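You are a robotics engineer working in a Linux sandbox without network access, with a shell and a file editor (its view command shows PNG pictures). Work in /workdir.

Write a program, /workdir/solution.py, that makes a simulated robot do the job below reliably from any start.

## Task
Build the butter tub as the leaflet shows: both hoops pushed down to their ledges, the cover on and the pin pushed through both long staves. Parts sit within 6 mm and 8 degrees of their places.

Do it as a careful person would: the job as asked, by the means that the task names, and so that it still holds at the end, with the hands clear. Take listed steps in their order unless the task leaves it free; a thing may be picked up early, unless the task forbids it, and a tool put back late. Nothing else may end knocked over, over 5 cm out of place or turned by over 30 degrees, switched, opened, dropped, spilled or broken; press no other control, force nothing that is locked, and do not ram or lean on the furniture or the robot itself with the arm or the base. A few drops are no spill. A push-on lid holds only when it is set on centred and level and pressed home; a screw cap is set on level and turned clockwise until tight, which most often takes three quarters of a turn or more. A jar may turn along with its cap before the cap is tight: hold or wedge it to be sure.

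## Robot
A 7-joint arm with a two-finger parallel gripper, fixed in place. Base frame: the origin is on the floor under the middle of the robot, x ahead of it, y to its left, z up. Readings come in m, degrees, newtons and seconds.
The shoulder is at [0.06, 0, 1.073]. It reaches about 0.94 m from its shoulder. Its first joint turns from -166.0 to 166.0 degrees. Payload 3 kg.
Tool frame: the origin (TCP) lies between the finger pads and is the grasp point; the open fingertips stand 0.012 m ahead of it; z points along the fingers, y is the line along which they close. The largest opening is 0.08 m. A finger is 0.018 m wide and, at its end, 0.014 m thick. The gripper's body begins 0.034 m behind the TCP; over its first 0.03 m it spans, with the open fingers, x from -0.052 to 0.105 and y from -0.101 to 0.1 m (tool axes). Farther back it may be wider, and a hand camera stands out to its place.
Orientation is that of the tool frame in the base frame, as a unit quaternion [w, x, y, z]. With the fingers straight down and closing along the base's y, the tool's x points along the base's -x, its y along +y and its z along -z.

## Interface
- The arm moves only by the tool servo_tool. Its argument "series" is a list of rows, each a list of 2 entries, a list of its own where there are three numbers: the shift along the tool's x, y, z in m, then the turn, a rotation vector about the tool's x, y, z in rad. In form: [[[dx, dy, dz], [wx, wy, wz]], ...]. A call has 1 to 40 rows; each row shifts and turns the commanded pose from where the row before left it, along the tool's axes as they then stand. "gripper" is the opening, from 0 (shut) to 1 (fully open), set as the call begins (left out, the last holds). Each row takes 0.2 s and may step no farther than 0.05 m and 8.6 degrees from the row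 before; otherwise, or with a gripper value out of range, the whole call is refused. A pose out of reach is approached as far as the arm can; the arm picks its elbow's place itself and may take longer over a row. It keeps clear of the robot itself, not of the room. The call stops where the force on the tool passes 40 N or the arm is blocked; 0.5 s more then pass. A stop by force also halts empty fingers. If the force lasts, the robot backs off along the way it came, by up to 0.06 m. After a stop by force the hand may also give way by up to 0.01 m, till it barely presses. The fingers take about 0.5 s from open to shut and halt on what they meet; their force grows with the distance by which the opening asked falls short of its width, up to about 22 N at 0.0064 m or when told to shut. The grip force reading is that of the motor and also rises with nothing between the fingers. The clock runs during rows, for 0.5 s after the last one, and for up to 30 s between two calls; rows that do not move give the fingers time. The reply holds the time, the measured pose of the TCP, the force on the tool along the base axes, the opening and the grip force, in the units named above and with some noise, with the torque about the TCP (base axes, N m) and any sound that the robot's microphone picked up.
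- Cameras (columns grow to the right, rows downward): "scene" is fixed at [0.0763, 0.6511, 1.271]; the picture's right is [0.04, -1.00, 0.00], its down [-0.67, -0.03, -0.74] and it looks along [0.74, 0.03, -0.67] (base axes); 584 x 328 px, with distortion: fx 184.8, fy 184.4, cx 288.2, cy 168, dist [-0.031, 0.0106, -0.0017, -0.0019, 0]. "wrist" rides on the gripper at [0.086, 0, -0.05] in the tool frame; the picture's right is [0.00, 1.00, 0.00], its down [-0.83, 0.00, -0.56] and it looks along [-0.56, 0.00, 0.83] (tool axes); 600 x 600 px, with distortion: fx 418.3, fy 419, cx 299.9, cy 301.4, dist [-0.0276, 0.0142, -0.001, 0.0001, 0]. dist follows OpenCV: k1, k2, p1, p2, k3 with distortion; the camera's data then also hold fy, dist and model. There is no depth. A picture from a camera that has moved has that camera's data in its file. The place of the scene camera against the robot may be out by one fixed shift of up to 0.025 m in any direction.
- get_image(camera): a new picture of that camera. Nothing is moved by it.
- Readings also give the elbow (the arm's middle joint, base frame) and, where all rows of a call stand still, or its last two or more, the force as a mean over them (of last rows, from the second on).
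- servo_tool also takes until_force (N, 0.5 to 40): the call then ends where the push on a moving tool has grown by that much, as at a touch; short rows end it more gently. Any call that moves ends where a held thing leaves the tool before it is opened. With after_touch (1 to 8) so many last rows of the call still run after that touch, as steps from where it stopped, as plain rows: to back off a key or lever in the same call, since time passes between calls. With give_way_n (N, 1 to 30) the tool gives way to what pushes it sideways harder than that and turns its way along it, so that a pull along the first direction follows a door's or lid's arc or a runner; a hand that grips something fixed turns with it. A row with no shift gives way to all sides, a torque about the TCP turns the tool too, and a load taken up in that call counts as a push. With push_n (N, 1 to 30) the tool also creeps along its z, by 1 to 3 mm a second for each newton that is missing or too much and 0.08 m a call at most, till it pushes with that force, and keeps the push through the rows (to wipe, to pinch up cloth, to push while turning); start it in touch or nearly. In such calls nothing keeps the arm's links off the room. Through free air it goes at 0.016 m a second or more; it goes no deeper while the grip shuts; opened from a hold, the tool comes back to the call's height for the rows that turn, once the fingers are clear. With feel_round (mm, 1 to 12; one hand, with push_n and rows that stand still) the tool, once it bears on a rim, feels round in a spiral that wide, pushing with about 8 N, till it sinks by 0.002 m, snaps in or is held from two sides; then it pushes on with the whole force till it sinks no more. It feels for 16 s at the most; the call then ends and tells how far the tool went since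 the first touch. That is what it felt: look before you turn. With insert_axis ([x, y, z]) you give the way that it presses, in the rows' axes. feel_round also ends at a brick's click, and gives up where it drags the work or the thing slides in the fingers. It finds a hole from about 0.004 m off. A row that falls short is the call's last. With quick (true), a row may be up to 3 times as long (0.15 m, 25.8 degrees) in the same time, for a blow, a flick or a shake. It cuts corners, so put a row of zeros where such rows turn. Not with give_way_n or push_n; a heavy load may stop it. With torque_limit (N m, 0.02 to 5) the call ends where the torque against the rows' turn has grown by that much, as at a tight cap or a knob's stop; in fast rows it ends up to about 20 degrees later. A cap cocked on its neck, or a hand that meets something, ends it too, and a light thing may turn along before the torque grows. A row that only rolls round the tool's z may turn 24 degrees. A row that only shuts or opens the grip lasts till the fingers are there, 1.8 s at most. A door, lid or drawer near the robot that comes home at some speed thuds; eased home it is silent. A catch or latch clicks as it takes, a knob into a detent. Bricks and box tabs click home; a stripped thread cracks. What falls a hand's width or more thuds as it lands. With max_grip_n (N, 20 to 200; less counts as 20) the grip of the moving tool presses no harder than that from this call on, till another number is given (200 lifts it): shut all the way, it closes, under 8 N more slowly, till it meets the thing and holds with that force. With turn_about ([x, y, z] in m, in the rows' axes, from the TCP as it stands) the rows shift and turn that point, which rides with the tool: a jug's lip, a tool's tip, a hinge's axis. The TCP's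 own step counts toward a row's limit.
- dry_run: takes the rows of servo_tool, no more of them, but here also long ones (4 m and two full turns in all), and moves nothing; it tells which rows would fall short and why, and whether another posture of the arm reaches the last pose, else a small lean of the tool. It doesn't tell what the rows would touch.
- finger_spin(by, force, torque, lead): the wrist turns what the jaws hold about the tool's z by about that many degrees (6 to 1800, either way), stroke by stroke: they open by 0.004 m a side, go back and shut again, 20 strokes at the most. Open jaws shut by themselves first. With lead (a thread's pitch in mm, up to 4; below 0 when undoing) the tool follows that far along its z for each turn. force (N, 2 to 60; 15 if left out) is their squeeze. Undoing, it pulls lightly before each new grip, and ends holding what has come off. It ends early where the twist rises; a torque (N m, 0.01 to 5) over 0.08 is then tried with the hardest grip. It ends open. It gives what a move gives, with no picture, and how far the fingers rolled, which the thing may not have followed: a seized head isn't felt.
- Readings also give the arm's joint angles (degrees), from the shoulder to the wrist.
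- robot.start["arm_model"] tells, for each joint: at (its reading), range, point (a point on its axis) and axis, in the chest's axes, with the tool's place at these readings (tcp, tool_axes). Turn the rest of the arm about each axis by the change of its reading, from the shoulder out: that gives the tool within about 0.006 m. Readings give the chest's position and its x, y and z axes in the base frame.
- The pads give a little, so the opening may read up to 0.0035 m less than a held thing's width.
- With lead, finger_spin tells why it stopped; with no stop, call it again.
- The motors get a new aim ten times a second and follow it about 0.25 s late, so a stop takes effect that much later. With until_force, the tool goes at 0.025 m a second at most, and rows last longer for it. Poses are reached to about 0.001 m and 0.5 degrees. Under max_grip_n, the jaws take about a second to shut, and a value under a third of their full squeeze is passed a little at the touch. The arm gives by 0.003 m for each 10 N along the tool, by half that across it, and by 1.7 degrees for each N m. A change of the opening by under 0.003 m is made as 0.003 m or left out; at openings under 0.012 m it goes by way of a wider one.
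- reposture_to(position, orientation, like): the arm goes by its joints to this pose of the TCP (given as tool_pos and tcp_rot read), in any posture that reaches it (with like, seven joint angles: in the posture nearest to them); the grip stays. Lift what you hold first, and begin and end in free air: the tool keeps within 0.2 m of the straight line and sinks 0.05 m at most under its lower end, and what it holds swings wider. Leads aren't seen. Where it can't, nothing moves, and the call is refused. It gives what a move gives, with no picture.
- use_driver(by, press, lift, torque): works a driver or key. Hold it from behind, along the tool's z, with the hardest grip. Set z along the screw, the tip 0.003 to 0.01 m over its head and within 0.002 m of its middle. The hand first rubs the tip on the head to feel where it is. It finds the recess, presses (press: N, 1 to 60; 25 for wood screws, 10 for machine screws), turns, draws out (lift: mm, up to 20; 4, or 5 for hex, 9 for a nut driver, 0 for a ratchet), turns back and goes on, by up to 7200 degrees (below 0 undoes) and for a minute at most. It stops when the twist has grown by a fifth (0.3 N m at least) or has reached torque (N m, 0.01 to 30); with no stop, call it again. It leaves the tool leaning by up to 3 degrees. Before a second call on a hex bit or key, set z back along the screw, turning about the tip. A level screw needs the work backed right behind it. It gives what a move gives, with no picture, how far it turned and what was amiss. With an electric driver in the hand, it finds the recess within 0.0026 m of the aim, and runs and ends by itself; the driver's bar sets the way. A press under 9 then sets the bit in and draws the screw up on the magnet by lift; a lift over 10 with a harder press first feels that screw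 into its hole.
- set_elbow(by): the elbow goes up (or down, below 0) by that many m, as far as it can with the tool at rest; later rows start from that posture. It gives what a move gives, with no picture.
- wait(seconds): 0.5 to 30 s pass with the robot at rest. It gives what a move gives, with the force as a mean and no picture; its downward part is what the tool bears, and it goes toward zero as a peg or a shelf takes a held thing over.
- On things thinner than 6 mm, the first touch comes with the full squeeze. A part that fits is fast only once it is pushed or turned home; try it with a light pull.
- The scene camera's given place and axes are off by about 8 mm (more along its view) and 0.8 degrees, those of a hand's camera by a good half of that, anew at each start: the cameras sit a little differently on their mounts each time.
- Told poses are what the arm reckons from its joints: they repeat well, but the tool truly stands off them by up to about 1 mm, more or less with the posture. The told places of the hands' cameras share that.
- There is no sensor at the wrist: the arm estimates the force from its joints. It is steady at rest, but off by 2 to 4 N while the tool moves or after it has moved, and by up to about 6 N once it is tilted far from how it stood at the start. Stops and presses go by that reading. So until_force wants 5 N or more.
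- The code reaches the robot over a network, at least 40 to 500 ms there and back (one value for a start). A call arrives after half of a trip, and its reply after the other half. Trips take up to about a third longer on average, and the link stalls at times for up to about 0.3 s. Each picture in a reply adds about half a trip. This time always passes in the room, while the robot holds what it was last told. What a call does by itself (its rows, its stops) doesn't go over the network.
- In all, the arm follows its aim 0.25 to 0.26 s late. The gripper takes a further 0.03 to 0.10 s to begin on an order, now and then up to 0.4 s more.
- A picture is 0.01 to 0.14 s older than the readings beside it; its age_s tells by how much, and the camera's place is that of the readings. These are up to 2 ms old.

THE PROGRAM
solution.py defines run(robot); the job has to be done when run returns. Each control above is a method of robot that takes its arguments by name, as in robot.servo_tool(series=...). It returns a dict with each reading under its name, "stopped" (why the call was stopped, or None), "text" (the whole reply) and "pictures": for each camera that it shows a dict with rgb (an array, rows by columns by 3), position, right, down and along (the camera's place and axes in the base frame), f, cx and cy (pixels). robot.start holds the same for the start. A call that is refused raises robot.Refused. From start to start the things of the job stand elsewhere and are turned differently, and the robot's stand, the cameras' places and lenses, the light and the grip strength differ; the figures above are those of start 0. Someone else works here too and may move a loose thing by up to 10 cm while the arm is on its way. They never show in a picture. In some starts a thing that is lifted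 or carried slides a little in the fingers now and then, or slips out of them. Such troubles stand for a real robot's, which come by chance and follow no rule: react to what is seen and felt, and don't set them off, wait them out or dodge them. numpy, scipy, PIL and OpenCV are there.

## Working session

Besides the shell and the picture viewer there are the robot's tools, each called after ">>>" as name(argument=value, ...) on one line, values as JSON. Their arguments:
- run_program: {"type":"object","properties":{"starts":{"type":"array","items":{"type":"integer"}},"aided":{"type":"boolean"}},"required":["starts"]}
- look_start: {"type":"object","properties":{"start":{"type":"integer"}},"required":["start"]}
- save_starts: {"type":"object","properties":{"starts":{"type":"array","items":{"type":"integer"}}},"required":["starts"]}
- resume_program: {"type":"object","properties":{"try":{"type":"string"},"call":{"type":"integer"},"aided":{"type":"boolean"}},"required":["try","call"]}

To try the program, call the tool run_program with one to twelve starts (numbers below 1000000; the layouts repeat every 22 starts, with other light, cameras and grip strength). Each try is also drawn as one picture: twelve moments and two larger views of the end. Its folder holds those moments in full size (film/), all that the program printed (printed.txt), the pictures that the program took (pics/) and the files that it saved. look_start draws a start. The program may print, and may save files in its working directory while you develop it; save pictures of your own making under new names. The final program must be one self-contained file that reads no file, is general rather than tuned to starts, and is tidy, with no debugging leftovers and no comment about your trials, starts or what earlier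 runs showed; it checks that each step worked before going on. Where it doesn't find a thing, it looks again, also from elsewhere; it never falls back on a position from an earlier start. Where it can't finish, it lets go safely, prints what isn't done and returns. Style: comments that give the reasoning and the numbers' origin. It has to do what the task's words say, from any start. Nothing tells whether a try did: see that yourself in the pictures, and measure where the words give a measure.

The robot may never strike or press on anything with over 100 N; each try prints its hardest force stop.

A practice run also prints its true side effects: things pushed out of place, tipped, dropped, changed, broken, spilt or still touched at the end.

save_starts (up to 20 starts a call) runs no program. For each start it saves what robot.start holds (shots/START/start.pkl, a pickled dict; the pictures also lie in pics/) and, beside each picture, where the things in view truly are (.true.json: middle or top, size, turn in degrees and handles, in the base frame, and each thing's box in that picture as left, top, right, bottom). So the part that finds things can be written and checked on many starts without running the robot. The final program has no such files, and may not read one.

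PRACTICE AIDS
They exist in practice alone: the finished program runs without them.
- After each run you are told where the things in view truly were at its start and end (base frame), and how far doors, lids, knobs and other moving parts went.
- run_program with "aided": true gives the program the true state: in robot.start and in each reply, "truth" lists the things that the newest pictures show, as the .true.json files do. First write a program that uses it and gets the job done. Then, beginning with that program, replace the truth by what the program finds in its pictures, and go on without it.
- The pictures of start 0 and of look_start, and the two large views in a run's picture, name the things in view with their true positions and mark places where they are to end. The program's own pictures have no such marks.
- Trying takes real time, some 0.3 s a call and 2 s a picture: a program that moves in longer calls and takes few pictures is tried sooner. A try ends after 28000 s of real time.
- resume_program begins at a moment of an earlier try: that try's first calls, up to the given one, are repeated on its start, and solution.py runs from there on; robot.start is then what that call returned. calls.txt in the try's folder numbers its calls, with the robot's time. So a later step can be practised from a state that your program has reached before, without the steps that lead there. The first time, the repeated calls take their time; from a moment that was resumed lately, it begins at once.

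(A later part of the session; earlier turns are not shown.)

```bash
cd /workdir/dev; cat src/80_grasps.py src/82_places.py
```

```text
# ------------------------------------------------------------------ grasps, and plans to move a part

PLAY = 4.5 * MM         # room between each finger and the part as the hand comes in
RELEASE = 2.5 * MM      # the same as it lets go
FINGER_ROOM, BODY_ROOM = 1.2 * MM, 2.5 * MM
STAND_OFF = 0.055
GROOVE_FLOOR, GROOVE_RADIUS = 5 * MM, 56 * MM


class Grasps:
    """Ways to hold a shape: tool poses in its frame, widths between the fingers, and what speaks against each.

    Grasps of one family differ only in depth. A shallow one is made with the fingertips on the table.
    """

    def __init__(self, T, width, cost, family, shallow):
        self.T, self.width, self.cost, self.family, self.shallow = T, width, cost, family, shallow

    def __len__(self):
        return len(self.T)

    def __getitem__(self, which):
        return Grasps(*(column[which] for column in vars(self).values()))

    def hands(self, play):
        """The hand's boxes in the tool frame for each grasp."""
        spread = np.concatenate([fingers(2.0) - fingers(0.0), 0 * HAND])
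        return hand_boxes(0.0) + spread * (opening_for(self.width, play) / 2)[:, None, None, None]


def opening_for(width, play):
    # The jaws reach openings under 12 mm only by way of a wider one.
    return np.maximum(width + 2 * play, 12.5 * MM)


def grasps_from(shape, table):
    """Grasps from rows of (TCP in mm, way in, closing line, width in mm, cost, family, shallow).

    The camera may be on either side; it should see the part's length, so that a slip can be measured.
    """
    tcp, way, closing, width, cost, family, shallow = (np.array(column * 2) for column in zip(*table))
    side = np.repeat([1, -1], len(table))
    T = pose(axes(way, side[:, None] * np.cross(closing, way)), tcp * MM)
    if hasattr(shape, "height"):
        spine = apply(inv(T @ CAMERA), np.linspace(0, shape.height, 16)[:, None] * UP)
        u = np.clip(spine[..., :2] / np.maximum(spine[..., 2:], 1e-3), -0.68, 0.68)
        cost = cost + 1.5 * np.exp(-norm(np.ptp(u, axis=1), axis=1) / 0.2)
    grasps = Grasps(T, width * MM, cost, 2 * family + (side > 0), shallow)
    return grasps[gaps(placed(T, HAND), shape.boxes, 0.004).min(1) > 2.5 * MM]


def edge_grasps(shape, roll):
    """The pads close on the stave's outer corners, their line turned by roll about its length.

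    They have to reach past those corners, since the bevels squeeze out of the grip.
    """
    top = shape.height / MM
    spots = [(22, 10.9, 42.1), (40, 10.9, 42.1), (67, 8, 40.2), (76, 8, 40.2), (85, 8, 40.2)]
    spots += [(z, 5.2, 38.4) for z in np.arange(108, top - 8, 14)]
    table = []
    for family, ((z, x, width), angle, side) in enumerate(product(spots, (0, 20, 35, 44, 52, 60, 70, 80, 90, 102, 115), (1, -1))):
        sin, cos = np.sin(angle * DEG), np.cos(angle * DEG)
        way = rot(2, roll) @ (side * sin, 0, -cos)
        deepest = 12 * sin + 9 * abs(cos)
        # One pad bites more than the middle and one less. Rolled by about 18 degrees,
        # the one on the inner face's side of the corner may lie flat on its bevel.
        lever = 20 * abs(np.sin(roll))
        spare = min(lever, (x - 2) * (side > 0 and abs(roll) > 11.5 * DEG) - lever)
        for least in [b for b in (1, 2, 3, 4.5, 6.5, 9) if b < deepest + spare - 1 and angle > 30] + [deepest + spare]:
            if least > 0.9:
                tcp = np.array([x, 0, z]) - (deepest + spare - least) / max(sin, 0.1) * way
                cost = 0.3 + 0.8 * np.exp(-least / 2.5) + 0.025 * min(abs(roll) / DEG, 10) + 0.005 * abs(z - 0.5 * top)
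                table.append((tcp, way, rot(2, roll)[:, 1], width * np.cos(roll), cost, family, least < 6))
    return table


def face_grasps(shape):
    """The outer pad has to cover the crown of the stave's arc, so it may be 7.5 mm off the middle at most."""
    top = shape.height / MM
    spots = [(top - 8, 8), (top - 4, 8), (top - 16, 8), (76, 11), (32, 14)] + [(125, 8)] * (top > 150)
    table = []
    for (z, width), angle, y in product(spots, (0, 6, 12, 20, 35, 50, 65, 78, 90, 110), (-7.5, -4, 0, 4, 7.5)):
        for side in (1, -1) if angle else (1,):
            way = np.array([0, side * np.sin(angle * DEG), -np.cos(angle * DEG)])
            cost = 0.004 * y * y + 0.004 * angle + 0.004 * abs(z - top + 9) + 0.25 * (z > top - 5)
            table.append(((width / 2, y, z), way, (1, 0, 0), width, cost, 1000 + len(table), False))
    return table


def hoop_grasps(shape):
    """The wall is pinched by its upper part, so that the rest can go over the staves."""
    table = []
    for family, lean in enumerate(np.array([0, -15, 15, -30, 30, -45, 45]) * DEG):
        way = rot(0, lean) @ -UP
        tip = np.array([shape.radius / MM, 0, 9 + 9 * abs(np.sin(lean))])
        table.append((tip - 12 * way, way, (1, 0, 0), 5.1, 0.02 * abs(lean) / DEG, family, False))
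    return table


def cover_grasps():
    table = []
    for x, lean in product((0, -12, 12, -24, 24), np.array([0, -15, 15, -30, 30, -45, 45]) * DEG):
        way = rot(1, lean) @ -UP
        tip = np.array([x, 0, 19.5 + 9 * abs(np.sin(lean))])
        table.append((tip - 12 * way, way, (0, 1, 0), 14.8, 0.01 * abs(x) + 0.015 * abs(lean) / DEG, len(table), False))
    return table


def pin_grasps():
    """By the head, to push it home; by the shaft, only to lay it elsewhere."""
    table = []
    for family, ((z, width), angle) in enumerate(product(((160, 19.8), (125, 10), (90, 10), (55, 10)), (50, 70, 90, 110, 130))):
        sin, cos = np.sin(angle * DEG), np.cos(angle * DEG)
        way = np.array([sin, 0, -cos])
        for bite in (3, 5, 8, 11):
            tcp = z * UP - (12 * sin + 9 * abs(cos) - bite) / sin * way
            table.append((tcp, way, (0, 1, 0), width, 0.9 * np.exp(-bite / 3) + 0.008 * abs(angle - 90), family, bite < 7))
    return table


@lru_cache(maxsize=None)
def grasps_of(shape, rolls=()):
    if shape in STAVES:
        table = edge_grasps(shape, 0.0) + face_grasps(shape)
        for k, roll in enumerate(rolls, 1):
            table += [(*row[:5], row[5] + 2000 * k, row[6]) for row in edge_grasps(shape, roll * DEG)]
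        return grasps_from(shape, table)
    return grasps_from(shape, cover_grasps() if shape is COVER else pin_grasps() if shape is PIN else hoop_grasps(shape))


def grasps_for(part):
    """A lying stave also gets grasps with a more level closing line, so that both fingers can get low."""
    x, y, z = part.T[2, :3]
    if part.shape not in STAVES or abs(z) > 0.9 or abs(y) > abs(x):
        return grasps_of(part.shape)
    level = int(round(np.clip(np.arctan(y / x) / DEG, -20, 20)))
    return grasps_of(part.shape, tuple(roll for roll in (level, level - np.sign(level) * 4, level - np.sign(level) * 8)
                                       if roll * level > 0 and (roll == level or abs(roll) > 3)))


def alike(shape, T):
    """The poses in which the part looks the same."""
    if shape in STAVES:
        return [T]
    if shape is PIN:        # its x points down, or nearly
        T = pose(axes(T[:3, 2], (1e-3, 0, -1)), T[:3, 3])
        return [T @ pose(rot(2, angle * DEG)) for angle in (0, -25, 25, -50, 50)]
    count = 2 if shape is COVER else 24
    return [T @ pose(rot(2, 2 * np.pi * k / count)) for k in range(count)]


def hand_room(tools, hands, obstacles):
    """For each tool pose, how much more room than they need the fingers and the rest of the hand have."""
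    boxes = hands @ np.swapaxes(tools[:, None, :3, :3], -1, -2)
    boxes[..., 3, :] += tools[:, None, :3, 3]
    boxes[..., 4, :] = hands[..., 4, :]
    room = gaps(boxes, obstacles, 0.016)
    return np.minimum(room[:, :6].min(1) - FINGER_ROOM, (room[:, 6:].min(1) - BODY_ROOM) / 3)


class Hold:
    """The hand on a part at one pose: the way by which it comes or goes empty, and the way that it goes laden."""

    def __init__(self, T, grasps, k, way, laden, cost):
        self.T, self.index, self.way, self.laden, self.cost = T, k, way, laden, cost
        self.grasp, self.width, self.shallow = grasps.T[k], grasps.width[k], grasps.shallow[k]
        self.place = self.q_empty = self.q_laden = None

    def check(self, obstacles):
        """Find a posture from which the arm can go both ways, and add its cost."""
        tool = self.T @ self.grasp
        for q in postures(tool)[::7][:4]:
            ways = []
            for offsets in ([self.way], self.laden):
                stops = [tool] + [shifted(tool, offset) for offset in offsets]
                ways.append(follow(q, np.concatenate([between(a, b, 0.025, 1) for a, b in zip(stops, stops[1:])])))
            if all(way is not None for way in ways) and gaps(link_boxes(np.concatenate([[q]] + ways)), obstacles).min() > 0.012:
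                self.q_empty, self.q_laden = ways[0][-1], ways[1][-1]
                self.cost += posture_cost(q)
                return
        self.cost = np.inf


def holds(T, grasps, play, laden, obstacles, squeeze=0.0):
    """The grasps of a part at T that leave the hand room, also on its way; laden lists offsets, the nearest first.

    Once a part is in the hand there is no choice of grasp, and the hand may squeeze by more closely.
    """
    tools, hands = T @ grasps.T, grown(grasps.hands(play), -squeeze)
    # The flange, 0.207 m behind the TCP, gets no farther than 0.8 m from the shoulder.
    live = np.flatnonzero((tools[:, 2, 2] < 0.1) & (norm(apply(tools, [(0, 0, -0.207)])[:, 0] - SHOULDER, axis=1) < 0.8))
    room = np.full(len(tools), -1.0)
    room[live] = hand_room(tools[live], hands[live], obstacles)
    live = np.flatnonzero(room > 0)
    live = live[np.lexsort((grasps.cost[live], grasps.family[live]))]
    live = live[np.unique(grasps.family[live], return_index=True)[1]]
    for start, end in zip([np.zeros(3)] + laden, laden):
        for share in (0.4, 1):
            live = live[hand_room(shifted(tools[live], start + share * (end - start)), hands[live], obstacles) > 0]
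    found = []
    back = -tools[:, :3, 2]
    rising = unit(UP - tools[:, 2:3, 1] * tools[:, :3, 1])
    for way in (back, unit(back + rising), rising):
        along = room[live]
        for distance in (0.008, 0.02, 0.035, STAND_OFF):
            along = np.minimum(along, hand_room(shifted(tools[live], distance * way[live]), hands[live], obstacles))
        found += [Hold(T, grasps, k, STAND_OFF * way[k], laden, 0.9 * np.exp(-r / (1.3 * MM)))
                  for k, r in zip(live, along) if r > 0]
        live = live[along <= 0]
    return found


def way_out(part, others):
    """A straight way by which the part comes free of the others, as near to straight up as can be, or None."""
    fixed = solid(others)
    ways = [UP] + [rot(2, a * DEG) @ rot(1, e * DEG) @ UP for e in (20, 45, 70) for a in range(0, 360, 45)]
    if abs(part.T[2, 2]) > 0.9:
        ways.insert(0, part.T[:3, 2] * np.sign(part.T[2, 2]))
    least = min(gaps(placed(part.T, part.shape.core), fixed).min(), 0) - 0.5 * MM
    for way in ways:
        steps = np.arange(3, 61, 3)[:, None] * MM * way
        if gaps(placed(shifted(part.T, steps), part.shape.core), fixed).min() > least:
            return 0.06 * way
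    return None


class Place:
    """Where a part may go, in the frame of the tub or the board, and the offsets by which it comes, the last first."""

    def __init__(self, frame, local, entry, cost=0.0, name=None, slack=4 * MM):
        self.frame, self.local, self.offsets, self.cost, self.name = frame, local, entry, cost, name
        self.slack = slack      # how far above its place the part may be let go

    @property
    def T(self):
        return self.frame.T @ self.local

    @property
    def entry(self):
        return [self.frame.T[:3, :3] @ offset for offset in self.offsets]


def drops(shape, grasps, places, obstacles, squeeze=0.0):
    """The holds in which the hand can bring a part to one of the places and let go."""
    found = []
    for place in places:
        for T in alike(shape, place.T):
            for hold in holds(T, grasps, RELEASE, place.entry, obstacles, squeeze):
                hold.place = place
                hold.cost += place.cost
                found.append(hold)
    return found


def cheapest(sides, obstacles):
    """One hold from each list, all with the same grasp, of least cost; postures are sought only for hopeful ones."""
    def hope(hold):
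        return hold.cost + 0.1 * (hold.q_empty is None)

    groups = {}
    for k, side in enumerate(sides):
        for hold in sorted(side, key=hope):
            groups.setdefault(hold.index, [[] for _ in sides])[k].append(hold)
    groups = [group for group in groups.values() if all(group)]
    for _ in range(500 * bool(groups)):
        group = min(groups, key=lambda g: sum(hope(side[0]) for side in g))
        if any(side[0].cost == np.inf for side in group):
            break
        fresh = [side for side in group if side[0].q_empty is None]
        if not fresh:
            return [side[0] for side in group]
        fresh[0][0].check(obstacles)
        fresh[0].sort(key=hope)
    done = [[min(side, key=lambda h: np.inf if h.q_empty is None else h.cost) for side in group] for group in groups]
    done = [pair for pair in done if all(hold.q_empty is not None for hold in pair)]
    return min(done, key=total_cost, default=None)


def total_cost(plan):
    return sum(hold.cost for hold in plan) if plan else np.inf


def picks(part, others, obstacles):
    """The holds in which the hand can take the part and lift it free, and the grasps that they index."""
    lift = way_out(part, others)
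    grasps = grasps_for(part)
    found = [] if lift is None else [hold for T in alike(part.shape, part.T)
                                     for hold in holds(T, grasps, PLAY, [lift], obstacles)]
    used, indices = np.unique([hold.index for hold in found], return_inverse=True)
    grasps = grasps[used.astype(int)]
    grasps.family = np.arange(len(grasps))
    for hold, index in zip(found, indices):
        hold.index = index
        hold.cost += grasps.cost[index]
        for failed in part.failed:
            distance, angle = apart(part.T @ failed, hold.T @ hold.grasp)
            hold.cost += 1.5 * np.exp(-distance / 0.02 - angle / (40 * DEG))
    return found, grasps
# ------------------------------------------------------------------ places, and sliding what cannot be gripped

BOARD_AREA = np.array([(-430, -215), (430, 115)]) * MM
TABLE_AREA = np.array([(-570, -232), (560, 260)]) * MM      # what there is of the table round the board


def within(points, area, margin=0.0):
    return ((points[..., :2] > area[0] + margin) & (points[..., :2] < area[1] - margin)).all(-1)


def groove_place(scene, k):
    """The k-th of ten places round the tub. The stave comes from outside, where its bevels have room."""
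    turn, clear = k * 36 * DEG, 0.029 * UP      # 6 mm over the rim
    local = pose(rot(2, turn)) @ pose(p=(GROOVE_RADIUS, 0, GROOVE_FLOOR))
    outside = clear + 0.02 * level_dir(turn)
    return Place(scene.tub, local, [clear, outside, outside + 0.02 * UP], name=k)


def finished_tub(scene):
    """The boxes of all ten staves in their places."""
    return boxes_of([Part(SHORT if k % 5 else LONG, groove_place(scene, k).T) for k in range(10)])


def is_free(place, part, scene, margin):
    """Whether the loose parts leave room for this part in the place and on its way in."""
    others = np.concatenate([scene.clutter, boxes_of([p for p in scene.loose if p is not part])])
    poses = shifted(place.T, np.array([np.zeros(3)] + place.entry))
    return gaps(placed(poses, part.shape.boxes), others).min() > margin


def slot_places(scene, part):
    """The free slots of the racks: a stave stands in one while the hand takes a new grip."""
    places = [Place(scene.board, pose(rot(2, turn), (x * MM, y * MM, 0)) @ pose(p=(-7 * MM, 0, 0)), [0.045 * UP], 1.0)
              for x, y, turn in product(RACK_SLOTS, RACK_ROWS, (0, np.pi))]
    places = [place for place in places if is_free(place, part, scene, 7 * MM)]
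    lying = [p.middle for p in scene.loose if p is not part and p.shape in STAVES and p.T[2, 2] < 0.9]
    for place in places:        # a stave that stands is in the way of those that lie near
        place.cost += sum(0.15 * np.exp(-norm((middle - place.T[:3, 3])[:2]) / 0.08) for middle in lying)
        place.cost += 6 * max(0, out_from_shoulder(place.T[:3, 3]) - 0.66)
    return places


def resting(shape, flat_down=True):
    """The pose of a part that lies on the plane z = 0 with its middle over the origin and its length along x."""
    if shape is PIN:                            # on its head and its tip
        R, support = rot(1, 88 * DEG), (9.9, 0, 145)
    elif shape in STAVES and flat_down:
        R, support = axes((1, 0, 0), UP), (0, 0, 0)
    elif shape in STAVES:                       # on its thickest step and its top
        R, support = rot(1, 90 * DEG + np.arctan(6 * MM / (shape.height - 0.057))), (14, 0, 52)
    else:
        R, support = np.eye(3), (0, 0, 0)
    return pose(R, -np.r_[(R @ shape.middle)[:2], (R @ support)[2] * MM])


def lying_places(scene, part, avoid=()):
    """Roomy places to lay a part on the board, in good reach, clear of the tub and far from the points to avoid."""
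    shape, board = part.shape, scene.board
    x, y = np.meshgrid(np.arange(-0.41, 0.42, 0.025), np.arange(-0.2, 0.11, 0.025))
    spots = np.c_[x.ravel(), y.ravel(), 0 * x.ravel()]
    spots = spots[norm(spots - apply(inv(board.T), scene.tub.T[:3, 3]), axis=1) > 0.15]
    others = np.concatenate([scene.clutter, board.boxes[1:], boxes_of(scene.parts(part, board)), finished_tub(scene)])
    base = 2 * np.abs(out_from_shoulder(apply(board.T, spots)) - 0.55)
    for point in avoid:
        base += np.exp(-norm((apply(board.T, spots) - point)[:, :2], axis=1) / 0.08)
    places = []
    turns = np.arange(1 if hasattr(shape, "radius") else 12) * 30 * DEG
    for flat_down, turn in product((True, False)[:1 + (shape in STAVES)], turns):
        local = pose(rot(2, turn), spots) @ resting(shape, flat_down)
        room = gaps(placed(board.T @ local, shape.boxes), others, 0.045).min(1)
        on_board = within(apply(local, shape.points[::5]), BOARD_AREA, -6 * MM).all(1)
        cost = np.where(on_board & (room > 7 * MM), base + 20 * (0.045 - room), np.inf)
        for _ in range(2):
            k = cost.argmin()
            if cost[k] < np.inf:
                places.append(Place(board, local[k], [0.05 * UP], 2 + cost[k], slack=0.015))
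                cost[norm(spots - spots[k], axis=1) < 0.08] = np.inf
    return sorted(places, key=lambda place: place.cost)


def slides(scene, part):
    """Level motions that bring a lying part to where the fingers have room beside it, the shortest first.

    Each is the motion, the pose in which the part should come to lie, and whether it sinks on the way.
    """
    shape, board = part.shape, scene.board
    lie = resting(shape, part.T[2, 0] > 0)
    length = 0 if shape is COVER else 2
    yaw = heading(board.T[:3, :3].T @ part.T[:3, length])
    steps = np.array([np.zeros(3)] + [d * MM * level_dir(a) for d in (12, 24, 38, 55, 80, 115, 160, 220)
                                      for a in np.r_[np.arange(16) * np.pi / 8, yaw, yaw + np.pi]])
    turns = np.array([0, -10, 10, -22, 22, -38, 38, -60, 60]) * DEG
    steps, turns = np.repeat(steps, len(turns), 0), np.tile(turns, len(steps))
    spots = apply(inv(board.T), part.middle) * [1, 1, 0] + steps
    ends = pose(rot(2, yaw + turns), spots) @ lie
    rim = apply(ends, shape.points[::5])
    # It has to end with its middle well on the board, or wholly on the table.
    on_board = within(spots, BOARD_AREA, 0.024) & (part.middle[2] > board.T[2, 3] + 2 * MM)
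    on_table = ~within(rim, BOARD_AREA, -2 * MM).any(1) & within(rim, TABLE_AREA).all(1)
    ends = board.T @ shifted(ends, -BOARD_THICKNESS * on_table[:, None] * UP)
    others = scene.parts(part)
    standing = np.concatenate([scene.clutter, boxes_of([p for p in others if p is not board]), board.boxes[1:]])
    live = np.flatnonzero(on_board | on_table)
    live = live[gaps(placed(ends[live], shape.boxes), standing).min(1) > MM]

    def motions(share):
        R = rot(2, share * turns[live])
        return pose(R, part.middle - R @ part.middle + share * steps[live] @ board.T[:3, :3].T)

    fixed = np.concatenate([solid(others), scene.tub.boxes])
    least = min(gaps(placed(part.T, shape.core), fixed).min() - 0.7 * MM, MM)
    for share in (0.1, 0.2, 0.35, 0.5, 0.65, 0.8, 1):
        live = live[gaps(placed(motions(share) @ part.T, shape.core), fixed).min(1) > least]
    # The room for the fingers beside the best few places along its length.
    sides = np.array([box((x - 11, x + 11), (side * 24, side * 45), (3, 40))
                      for x in np.linspace(-0.7, 0.7, 5) * shape.size / MM for side in (-1, 1)])
    frames = board.T @ pose(rot(2, yaw + turns[live]), spots[live] - BOARD_THICKNESS * on_table[live, None] * UP)
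    room = gaps(placed(frames, sides), np.concatenate([standing, board.boxes[:1]]), 0.02)
    room = np.sort(room.reshape(len(live), 5, 2).min(2), 1)[:, -3:]
    cost = (norm(steps[live], axis=1) / 0.1 + np.abs(turns[live]) / (50 * DEG) + (room < 2 * MM).sum(1) * 0.5
            + 6 * np.maximum(0, out_from_shoulder(frames[:, :3, 3]) - 0.68))
    moves = motions(1)
    return [(moves[k], ends[live[k]], abs(apply(ends[live[k]], shape.middle)[2] - part.middle[2]) > 2 * MM)
            for k in np.argsort(cost) if room[k, -1] > 2 * MM]


def finger_path(scene, part, motion):
    """A posture over the part and the tool's poses by which the shut fingertips press on it and slide it; or None."""
    shape = part.shape
    if shape in STAVES and part.T[2, 0] > 0:
        points = [(14, 0, 30), (11, 0, 75), (8, 0, shape.height / MM - 17)]
    elif shape in STAVES:                       # between the two places on which it rests
        points = [(0, 0, z) for z in np.linspace(66, shape.height / MM - 22, 3)]
    else:
        points = [(x, 0, 32) for x in (-22, 0, 22)] if shape is COVER else [(0, 0, z) for z in (40, 90, 158)]
    points = apply(part.T, np.array(points) * MM) + (shape is PIN) * np.outer((5, 5, 9.9), UP) * MM
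    length = part.T[:3, 0 if shape is COVER else 2]
    turn = to_rotvec(motion[:3, :3])[2]
    # Pressed where it moves the most, the part turns with the fingers.
    order = np.argsort(-norm(apply(motion, points) - points, axis=1)) if abs(turn) > DEG else (1, 0, 2)
    tool, obstacles = hand_boxes(0.0), scene.obstacles(part)
    for lean, point, across in product((0, 18, -18, 32, -32), points[list(order)], (0, 90)):
        for closing in (rot(2, (across + flip) * DEG) @ unit(length * [1, 1, 0]) for flip in (0, 180)):
            way = from_rotvec(lean * DEG * closing) @ -UP
            side = np.cross(closing, way)
            start = pose(axes(way, side), point - 0.012 * way + 9 * MM * np.sign(np.round(side[2], 3)) * side)
            R = rot(2, np.linspace(0, turn, 9))
            moved = np.linspace(part.middle, apply(motion, part.middle), 9)
            path = pose(R, moved - R @ part.middle) @ start
            above = shifted(start, 0.04 * UP)
            route_poses = np.concatenate([between(above, start, 0.02, 1), path, [shifted(path[-1], 0.04 * UP)]])
            if gaps(placed(route_poses, tool), obstacles).min() > 1.5 * MM:
                for q in postures(above)[::9][:3]:
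                    if follow(q, route_poses) is not None:
                        return q, path
    return None
```

```bash
cd /workdir/dev; cat src/84_plans.py src/86_hand.py src/90_job.py devkit.py ex/e5.py ex/e6.py
```

```text
# ------------------------------------------------------------------ choosing the next move


class Move:
    """A part to be carried by a plan (the holds to take it and to set it down), or to be slid by a motion."""

    def __init__(self, part, plan=None, motion=None, end=None, sinks=False):
        self.part, self.plan, self.motion, self.sinks = part, plan, motion, sinks
        self.end = plan[-1].T if plan else end


@contextmanager
def supposing(part, T):
    actual, part.T = part.T, T
    try:
        yield
    finally:
        part.T = actual


def carry(scene, part, places, then=None, extra=NO_BOXES):
    """The best move of the part to one of the places after which then() holds. With places None, any way to take it."""
    obstacles = np.concatenate([scene.obstacles(part), extra])
    starts, grasps = picks(part, scene.parts(part), obstacles)
    if not starts or places is None:
        plan = cheapest([starts], obstacles)
        return plan and Move(part, plan)
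    ends = drops(part.shape, grasps, places() if callable(places) else places, obstacles)
    for _ in range(5):
        plan = cheapest([starts, ends], obstacles)
        if not plan:
            break
        with supposing(part, plan[1].T):
            if then is None or then():
                return Move(part, plan)
        ends = [hold for hold in ends if apart(hold.T, plan[1].T)[0] > 0.02 or apart(hold.T, plan[1].T)[1] > 20 * DEG]
    return None


def slide(scene, part, then):
    """The shortest slide of a lying part after which then() holds."""
    if hasattr(part.shape, "radius") or (part.shape is not COVER and abs(part.T[2, 2]) > 0.5):
        return None
    refused = []
    for motion, end, sinks in slides(scene, part):
        if len(refused) < 40 and all(np.any(np.greater(apart(end, T), (0.02, 14 * DEG))) for T in refused):
            with supposing(part, end):
                good = then()
            if good and finger_path(scene, part, motion):
                return Move(part, motion=motion, end=end, sinks=sinks)
            refused.append(end)
    return None


def stations(scene, part):
    """Where a part can wait: a stave in a slot, the others on the board."""
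    return slot_places(scene, part) if part.shape in STAVES else lying_places(scene, part)


def first(moves):
    return next(filter(None, moves), None)


def uppermost(parts):
    return sorted(parts, key=lambda p: 0.02 * len(p.failed) - p.middle[2])


def moves_toward(scene, parts, goals):
    """Ever longer ways to bring one of the parts to a goal; the first move of each, or None."""
    def ready(part):
        return carry(scene, part, goals)

    def nearly_ready(part):
        return carry(scene, part, lambda: goals + stations(scene, part))

    for part in parts:
        yield ready(part)
    for part in parts:
        yield carry(scene, part, lambda: stations(scene, part), lambda: ready(part))
    for part in (p for p in parts if p.shape in STAVES and not nearly_ready(p)):
        yield carry(scene, part, lambda: lying_places(scene, part), lambda: nearly_ready(part))


def set_aside(scene, part, avoid, then=None):
    """A move that takes a part well away from a point."""
    def away(places):
        for place in places:
            place.cost += 2 * np.exp(-norm((place.T[:3, 3] - avoid)[:2]) / 0.12)
        return [place for place in places if norm((apply(place.T, part.shape.middle) - part.middle)[:2]) > 0.03]

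    return ((part.shape in STAVES and carry(scene, part, lambda: away(slot_places(scene, part)), then))
            or carry(scene, part, lambda: away(lying_places(scene, part, [avoid])), then))


def neighbours(scene, part, reach=0.14):
    """The loose parts round a part, the nearest first; those that were moved before come later."""
    near = [(gaps(part.boxes, other.boxes, reach).min(), other) for other in scene.loose if other is not part]
    return [other for gap, other in sorted(near, key=lambda n: n[0] + 0.04 * n[1].shoves)
            if gap < reach and other.shoves < 3]


def moves_to_free(scene, parts):
    """Moves that let the hand get at one of the parts: by sliding it, or by taking its neighbours away."""
    def shove(other, part, then=None):
        move = set_aside(scene, other, part.middle, then)
        other.shoves += bool(move)
        return move

    shut_in = [part for part in parts if not carry(scene, part, None)] or parts
    for part in shut_in:
        for other in neighbours(scene, part)[:4]:
            with supposing(other, shifted(other.T, UP)):
                helps = carry(scene, part, None)
            if helps:
                yield shove(other, part, lambda: carry(scene, part, None))
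    for part in shut_in:
        for other in neighbours(scene, part, 2 * MM):
            if other.middle[2] > part.middle[2]:
                yield shove(other, part)
        yield slide(scene, part, lambda: carry(scene, part, None))
    for part in shut_in:
        for other in neighbours(scene, part):
            yield shove(other, part)
    for part in shut_in:
        for other in neighbours(scene, part, 0.05):
            yield slide(scene, other, lambda: carry(scene, other, None))


def next_move(scene, shape, goals):
    parts = uppermost(p for p in scene.loose if p.shape is shape)
    return first(moves_toward(scene, parts, goals)) or first(moves_to_free(scene, parts))


def clearing_move(scene):
    """Before the staves go in: a move for a part that they would touch, or would shut in."""
    tub = finished_tub(scene)
    for part in uppermost(p for p in scene.loose if p.shoves < 2):
        gap = gaps(part.boxes, tub, 0.15).min()
        if gap < 0.025 or (gap < 0.15 and not carry(scene, part, None, extra=tub)):
            move = set_aside(scene, part, scene.tub.middle, lambda: carry(scene, part, None, extra=tub))
            if not move and gap < 0.05:
                move = slide(scene, part, lambda: gaps(part.boxes, tub).min() > 0.025 and carry(scene, part, None, extra=tub))
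            if move:
                part.shoves += 1
                return move
    return None
# ------------------------------------------------------------------ handling the parts


class Hand:
    """Takes, carries, sets down and slides parts. Each step is checked by touch or by sight."""

    def __init__(self, scene):
        self.scene, self.arm = scene, scene.arm
        self.part = self.grip = self.width = None       # what it holds, and that part's pose in the tool frame

    @property
    def boxes(self):
        held = placed(self.grip, self.part.shape.boxes) if self.part else NO_BOXES
        return np.concatenate([hand_boxes(self.arm.opening), held])

    def go(self, q, goal):
        travel(self.arm, q, goal, self.boxes, self.scene.obstacles(self.part))

    def glance(self, part, views):
        """A last look, for someone may have moved the part meanwhile. Gives the small motion by which its pose changed."""
        scene, view, before = self.scene, self.arm.picture(), part.T
        here = scene.refit(part, [view], (4, 3, 2))
        if here.shown > 150 and (here.score < 0.3 or norm(here.middle - part.middle) > 6 * MM):
            scene.views = []
            raise Trouble(f"the {part.shape.name} seems to have moved")
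        part.T = scene.refit(part, views + [view], (3, 2, 2)).T
        scene.views = []
        return part.T @ inv(before)

    def take(self, part, hold, views):
        arm = self.arm
        opening = opening_for(hold.width, PLAY)
        arm.grip(opening)
        goal = hold.T @ hold.grasp
        self.go(hold.q_empty, shifted(goal, hold.way))
        goal = self.glance(part, views) @ goal
        part.failed.append(inv(part.T) @ goal)
        # Where the bite is small, the fingertips go on till they feel what the part lies on.
        deeper = 2.5 * MM * hold.shallow
        arm.servo(shifted(goal, hold.way))
        if arm.feel(goal, shifted(goal, -deeper * UP)) < deeper + 2.5 * MM:
            arm.grip(0)
            if self.is_gripping(hold.width):
                self.part, self.grip, self.width = part, inv(arm.T) @ part.T, hold.width
                return self.lift(hold.laden[-1])
            arm.grip(opening)
        arm.feel(shifted(goal, hold.way), force=15)
        raise Trouble(f"the fingers did not get hold of the {part.shape.name}")

    def is_gripping(self, width):
        # The pads give by up to 3.5 mm.
        return max(width - 4.5 * MM, 0.35 * width) < self.arm.opening < width + 2.5 * MM

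    def lift(self, way):
        arm, start = self.arm, self.arm.T
        if arm.feel(shifted(start, 0.3 * way), force=14) > 4 * MM and self.is_gripping(self.width):
            arm.servo(start)
            self.let_go(-STAND_OFF * start[:3, 2])
            raise Trouble("the part is caught on something")
        arm.servo(shifted(start, way), step=0.015)
        self.measure()
        self.part.failed.pop()

    def measure(self):
        """See how the part sits in the fingers: it may have slid, or swung about the line between the pads."""
        arm, part, view = self.arm, self.part, self.arm.picture(with_fingers=True)
        if self.is_gripping(self.width):
            cover = np.concatenate([placed(arm.T, grown(fingers(self.width), -0.5 * MM)), solid(self.scene.built.values())])
            held = held_pose(part.shape, arm.T, self.grip, view, cover)
            if held.score > 0.4:
                self.grip, part.T = inv(arm.T) @ held.T, held.T
            return view, held.score > 0.4
        self.part = None
        self.scene.forget(part)
        self.scene.look_round(arm.T[:3, 3], 0.16)
        raise Trouble(f"the {part.shape.name} slipped out of the fingers")

    def bring(self, places):
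        """Carry the part to where the way into the best of the places begins; gives the hold and a view from there."""
        grasp = Grasps(inv(self.grip)[None], np.array([self.width]), np.zeros(1), np.zeros(1), np.zeros(1, bool))
        obstacles = self.scene.obstacles(self.part)
        plan = first(cheapest([drops(self.part.shape, grasp, places, obstacles, squeeze)], obstacles)
                     for squeeze in (0, 1.5 * MM, 3 * MM))
        if not plan:
            raise Trouble(f"held as it is, the {self.part.shape.name} cannot be put there")
        try:
            self.go(plan[0].q_laden, shifted(plan[0].T @ plan[0].grasp, plan[0].laden[-1]))
        finally:
            view, _ = self.measure()
        return plan[0], view

    def put(self, places):
        """Set the part down in one of the places, and let go once it is felt to rest there. Gives the place."""
        arm, scene, part = self.arm, self.scene, self.part
        hold, view = self.bring(places)
        place = hold.place
        local = inv(place.T) @ hold.T
        # If the foot catches on an edge, it tries a little to each side.
        for aside in ((0, 0), (0, 0), (1.5, 0), (-1.5, 0), (0, 1.5), (0, -1.5)):
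            if place.frame is scene.tub and not scene.refit_tub([view], placed(arm.T, grown(self.boxes, MM))):
                raise Trouble("the tub is not where it was")
            goal = place.T @ pose(p=(*np.multiply(aside, MM), 0)) @ local @ inv(self.grip)
            way = [shifted(goal, offset) for offset in place.entry[::-1]]
            arm.servo(way[0], step=0.015)
            arm.feel(*way[1:], shifted(goal, -4 * MM * UP), force=6, step=0.004)
            off = arm.T[:3, 3] - goal[:3, 3]
            if off[2] < place.slack and norm(off[:2]) < 3 * MM and self.is_gripping(self.width):
                part.T = arm.T @ self.grip
                self.let_go(hold.way)
                return place
            arm.feel(*[T for T in way[::-1] if T[2, 3] > arm.T[2, 3] - MM], force=15)
            view, _ = self.measure()
        raise Trouble(f"the {part.shape.name} does not go in")

    def let_go(self, way):
        self.arm.grip(opening_for(self.width, RELEASE))
        self.part = None
        self.arm.feel(shifted(self.arm.aim, way), force=15)

    def slide(self, move, views):
        """Press the shut fingertips on a lying part, whose pads grip better than wood on wood, and slide it."""
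        arm, part = self.arm, move.part
        found = finger_path(self.scene, part, move.motion)
        if not found:
            raise Trouble(f"the fingers cannot get at the {part.shape.name} to slide it")
        q, path = found
        arm.grip(0)
        self.go(q, shifted(path[0], 0.04 * UP))
        self.glance(part, views)
        arm.feel(shifted(path[0], -7 * MM * UP), force=6, step=0.004)
        height = arm.T[2, 3] - path[0, 2, 3]
        if abs(height) < 6 * MM:
            if move.sinks:
                arm.servo(rest=3, push_n=8)
                arm.servo(*shifted(path[1:], height * UP), step=0.003, turn=2 * DEG, push_n=8)
            else:
                # The arm gives by 3 mm for each 10 N, so this presses with about 8 N.
                arm.servo(shifted(path[0], (height - 2 * MM) * UP))
                arm.feel(*shifted(path[1:], (height - 2 * MM) * UP), force=15)
        arm.aim = arm.T
        done = norm((arm.T[:3, 3] - path[-1, :3, 3])[:2]) < 0.01
        part.T = move.end if done else pose(arm.T[:3, :3], np.r_[arm.T[:2, 3], path[0, 2, 3]]) @ inv(path[0]) @ part.T
        arm.servo(shifted(arm.T, 0.04 * UP))


def held_pose(shape, tool, grip, view, cover):
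    """The held part as fitted to one view, from its last grip and from ways in which it may have slipped."""
    def attempt(T, reaches):
        return rate(fit(Part(shape, T), [view], cover, reaches, LOOSE / 4), [view], cover)

    def slipped(angles, shifts):
        return [tool @ pose(rot(1, a * DEG), (x * MM, 0, z * MM)) @ grip for a, (x, z) in product(angles, shifts)]

    fits = [attempt(tool @ grip, reaches) for reaches in ((4, 3, 2, 2), (12, 8, 5, 3, 2, 2))]
    if max(f.score for f in fits) < 0.64:
        guesses = slipped((-6, 6), [(0, 0)]) + slipped([0], [(-6, 0), (6, 0), (0, -6), (0, 6)])
        fits += [attempt(T, (12, 8, 5, 3, 2, 2)) for T in guesses]
    if max(f.score for f in fits) < 0.52:
        field = view.broad_edges()
        ticks = np.arange(-15, 16, 3)
        guesses = np.array(slipped(np.arange(-90, 91, 2.5), list(product(ticks, ticks))))
        i = np.flatnonzero(shape.crease)[::2]
        value, shown = view.evidence(apply(guesses, shape.points[i]), shape.along[i] @ np.swapaxes(guesses[:, :3, :3], 1, 2), field)
        merit = np.minimum(value, 1).sum(1) / (shown.sum(1) + 0.3 * len(i))
        fits += [attempt(T, (8, 5, 3, 2, 2)) for T in guesses[np.argsort(-merit)[:15]]]
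    # The part has to lie between the pads.
    fits = [f for f in fits if point_gaps(tool[None, :3, 3], f.boxes).min() < 0.016]
    return max(fits, key=lambda f: f.gain, default=Part(shape, tool @ grip))
# ------------------------------------------------------------------ the job


class Job:
    def __init__(self, robot):
        self.arm = Arm(robot)
        self.scene = Scene(self.arm)
        self.hand = Hand(self.scene)

    def make(self, move):
        """Make a planned move from what a close look shows. Gives the place that the part went to, if it was carried."""
        scene, hand, part = self.scene, self.hand, move.part
        views = scene.check(part)
        if move.plan is None:
            return hand.slide(move, views)
        place = move.plan[1].place
        move = carry(scene, part, [place])
        if not move:
            raise Trouble(f"seen closely, the {part.shape.name} cannot be taken as planned")
        hand.take(part, move.plan[0], views)
        return hand.put([place])

    def recover(self):
        """After a trouble, what the hand holds is put somewhere safe."""
        scene, hand = self.scene, self.hand
        for places in (stations, lying_places):
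            try:
                if hand.part:
                    hand.put(places(scene, hand.part))
            except Trouble as trouble:
                print(trouble)

    def seat_stave(self, stave, place):
        """Look whether the stave stands in its place; if it does, it counts as built."""
        scene = self.scene
        views = scene.inspect(stave)
        scene.refit_tub(views)
        seen_there = scene.update(stave, views)
        distance, angle = apart(stave.T, place.T)
        if not seen_there or distance > 5 * MM or angle > 7 * DEG:
            scene.look_round(scene.tub.middle)
            raise Trouble("the stave does not stand in its place")
        scene.loose.remove(stave)
        scene.built[place.name] = stave

    def next_stave(self):
        """One move toward the next stave of the leaflet: the two long ones, those at the back, those in front."""
        scene = self.scene
        empty = [k for k in (0, 5, 1, 2, 3, 4, 6, 7, 8, 9) if k not in scene.built]
        shape = SHORT if empty[0] % 5 else LONG
        goals = [groove_place(scene, k) for k in (empty[:1] if shape is SHORT else empty) if (k % 5 == 0) == (shape is LONG)]
        move = (not scene.built and clearing_move(scene)) or next_move(scene, shape, goals)
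        if not move:
            scene.look_everywhere()
            raise Trouble(f"no {shape.name} can be taken")
        place = self.make(move)
        if place in goals:
            self.seat_stave(move.part, place)
# ---- development only
import io, os, pickle, time, json
np.set_printoptions(precision=4, suppress=True, linewidth=170)
SH = {s.name: s for s in (SHORT, LONG, LIGHT_HOOP, DARK_HOOP, COVER, PIN, BOTTOM, BOARD)}


class Counted:
    def __init__(self, robot, n=0):
        self.r, self.n, self.start, self.Refused, self.last, self.truth = robot, n, robot.start, robot.Refused, robot.start, {}

    def __getattr__(self, name):
        f = getattr(self.r, name)

        def g(**kw):
            out = f(**kw)
            self.n += 1
            self.last = out if 'clock' in out else self.last
            return out
        return g


class Saver(pickle.Pickler):
    def persistent_id(self, o):
        if isinstance(o, Shape) and o.name in SH: return ('shape', o.name)
        if isinstance(o, Counted): return ('robot', '')
        if isinstance(o, View): return ('view', '')
        if isinstance(o, type) and o.__name__ in globals() and globals()[o.__name__] is o and o.__module__ == Shape.__module__: return ('class', o.__name__)


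def checkpoint(obj, robot, name=''):
    with open(f'cp_{robot.n}.pkl', 'wb') as f:
        Saver(f, 2).dump(obj)
    print('checkpoint', robot.n, name, 't=%.0f' % robot.last['clock'], 'cpu=%.0f' % time.process_time())


def restore(path, robot):
    class Loader(pickle.Unpickler):
        def persistent_load(self, k):
            return {'shape': lambda: SH[k[1]], 'robot': lambda: robot, 'view': lambda: None, 'class': lambda: globals()[k[1]]}[k[0]]()
    return Loader(open(path, 'rb')).load()


def describe(scene, p):
    T = inv(scene.board.T) @ p.T
    return f"{p.shape.name} s{p.score:.2f} at {(apply(T, p.shape.middle) * 1e3).round(1)} base {p.middle.round(4)} tilt {np.degrees(np.arccos(np.clip(T[2, 2], -1, 1))):.1f} x.up {T[2, 0]:.2f}"


def err(arm, T):
    return f"err {((arm.T[:3, 3] - T[:3, 3]) * 1e3).round(2)} {(to_rotvec(arm.T[:3, :3] @ T[:3, :3].T) / DEG).round(2)} F {arm.force.round(1)} gap {arm.opening * 1e3:.1f} {arm.stopped}"


def trace(robot):
    """Log the main steps without any debugging in the program proper."""
    def t(): return '[%d t%.0f c%.0f]' % (robot.n, robot.last['clock'], time.process_time())
    def loc(scene, T, shape):
        m = apply(inv(scene.board.T) @ T, shape.middle) * 1e3
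        return '(%.0f,%.0f,%.0f)' % tuple(m)
    def dT(A, B):
        D = inv(A) @ B
        return f"{(D[:3, 3] * 1e3).round(1)} {(to_rotvec(D[:3, :3]) / DEG).round(1)}"
    def wrap(cls, name, before=None, after=None):
        f = getattr(cls, name)
        def g(self, *a, **k):
            ctx = before(self, *a, **k) if before else None
            out = f(self, *a, **k)
            if after: after(self, ctx, out, *a, **k)
            return out
        setattr(cls, name, g)
    def b_make(job, move):
        pl = move.plan[1].place if move.plan else None
        print(t(), 'MOVE', move.part.shape.name, loc(job.scene, move.part.T, move.part.shape), 'up', move.part.T[2, :3].round(2), '->', 'slide' if pl is None else pl.name, loc(job.scene, move.end, move.part.shape), 'c%.1f' % total_cost(move.plan))
    wrap(Job, 'make', b_make)
    wrap(Hand, 'take', lambda h, p, hold, v: print('  take w%.0f' % (hold.width * 1e3), 'at', (hold.grasp[:3, 3] * 1e3).round(0), 'way', hold.grasp[:3, 2].round(2), 'down %.2f' % (hold.T @ hold.grasp)[2, 2], 'shallow' * int(hold.shallow)))
    wrap(Arm, 'feel', None, lambda a, c, out, *g, **k: (a.stopped or out > 1.5e-3) and print('   feel short %.1f F' % (out * 1e3), a.force.round(1), str(a.stopped)[:50]))
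    wrap(Hand, 'glance', None, lambda h, c, out, p, v: print('   glance', (apply(out, p.middle) - p.middle).round(4) * 1e3))
    wrap(Hand, 'measure', lambda h: h.grip, lambda h, c, out: print('   ' + t(), 'in hand gap %.1f' % (h.arm.opening * 1e3), out[1], dT(c, h.grip)))
    wrap(Scene, 'update', lambda s, p, *a: p.T, lambda s, c, out, p, v, *a: print('   update', p.shape.name, out, 's%.2f' % p.score, len(v), dT(c, p.T)))
    wrap(Scene, 'refit_tub', lambda s, *a: s.tub.T, lambda s, c, out, *a: print('   tub', out, 's%.2f' % s.tub.score, dT(c, s.tub.T)))
    wrap(Scene, 'search', None, lambda s, c, out, v: print(t(), 'SEARCH', len(v), 'missing', {k.name: s.missing(k) for k in KIT if s.missing(k)}, 'strays', len(s.strays)))
    wrap(Job, 'seat_stave', None, lambda j, c, out, p, pl: print('  SEATED', pl.name, dT(pl.T, p.T)))
    g = globals(); hp = g['held_pose']
    def held(*a):
        out = hp(*a); print('   held s%.2f' % out.score, end=''); return out
    g['held_pose'] = held
def run(robot):
    robot = Counted(robot); trace(robot)
    job = Job(robot); scene = job.scene
    scene.survey()
    for p in scene.loose: print(describe(scene, p))
    checkpoint(job, robot)
    troubles = 0
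    for n in range(28):
        if len(scene.built) == 10 or troubles > 3: break
        try:
            job.next_stave()
        except Trouble as e:
            print('TROUBLE', e); troubles += 1
            job.recover()
        checkpoint(job, robot)
def run(robot):
    robot = Counted(robot, CALL); trace(robot)
    job = restore('/workdir/runs/RUN/cp_CALL.pkl', robot); scene = job.scene
    scene.views = []; job.arm.aim = np.eye(4); job.arm.note(robot.start)
    troubles = 0
    for n in range(22):
        if len(scene.built) == 10 or troubles > 1: break
        try:
            job.next_stave()
        except Trouble as e:
            print('TROUBLE', e); troubles += 1
            job.recover()
        checkpoint(job, robot)
```

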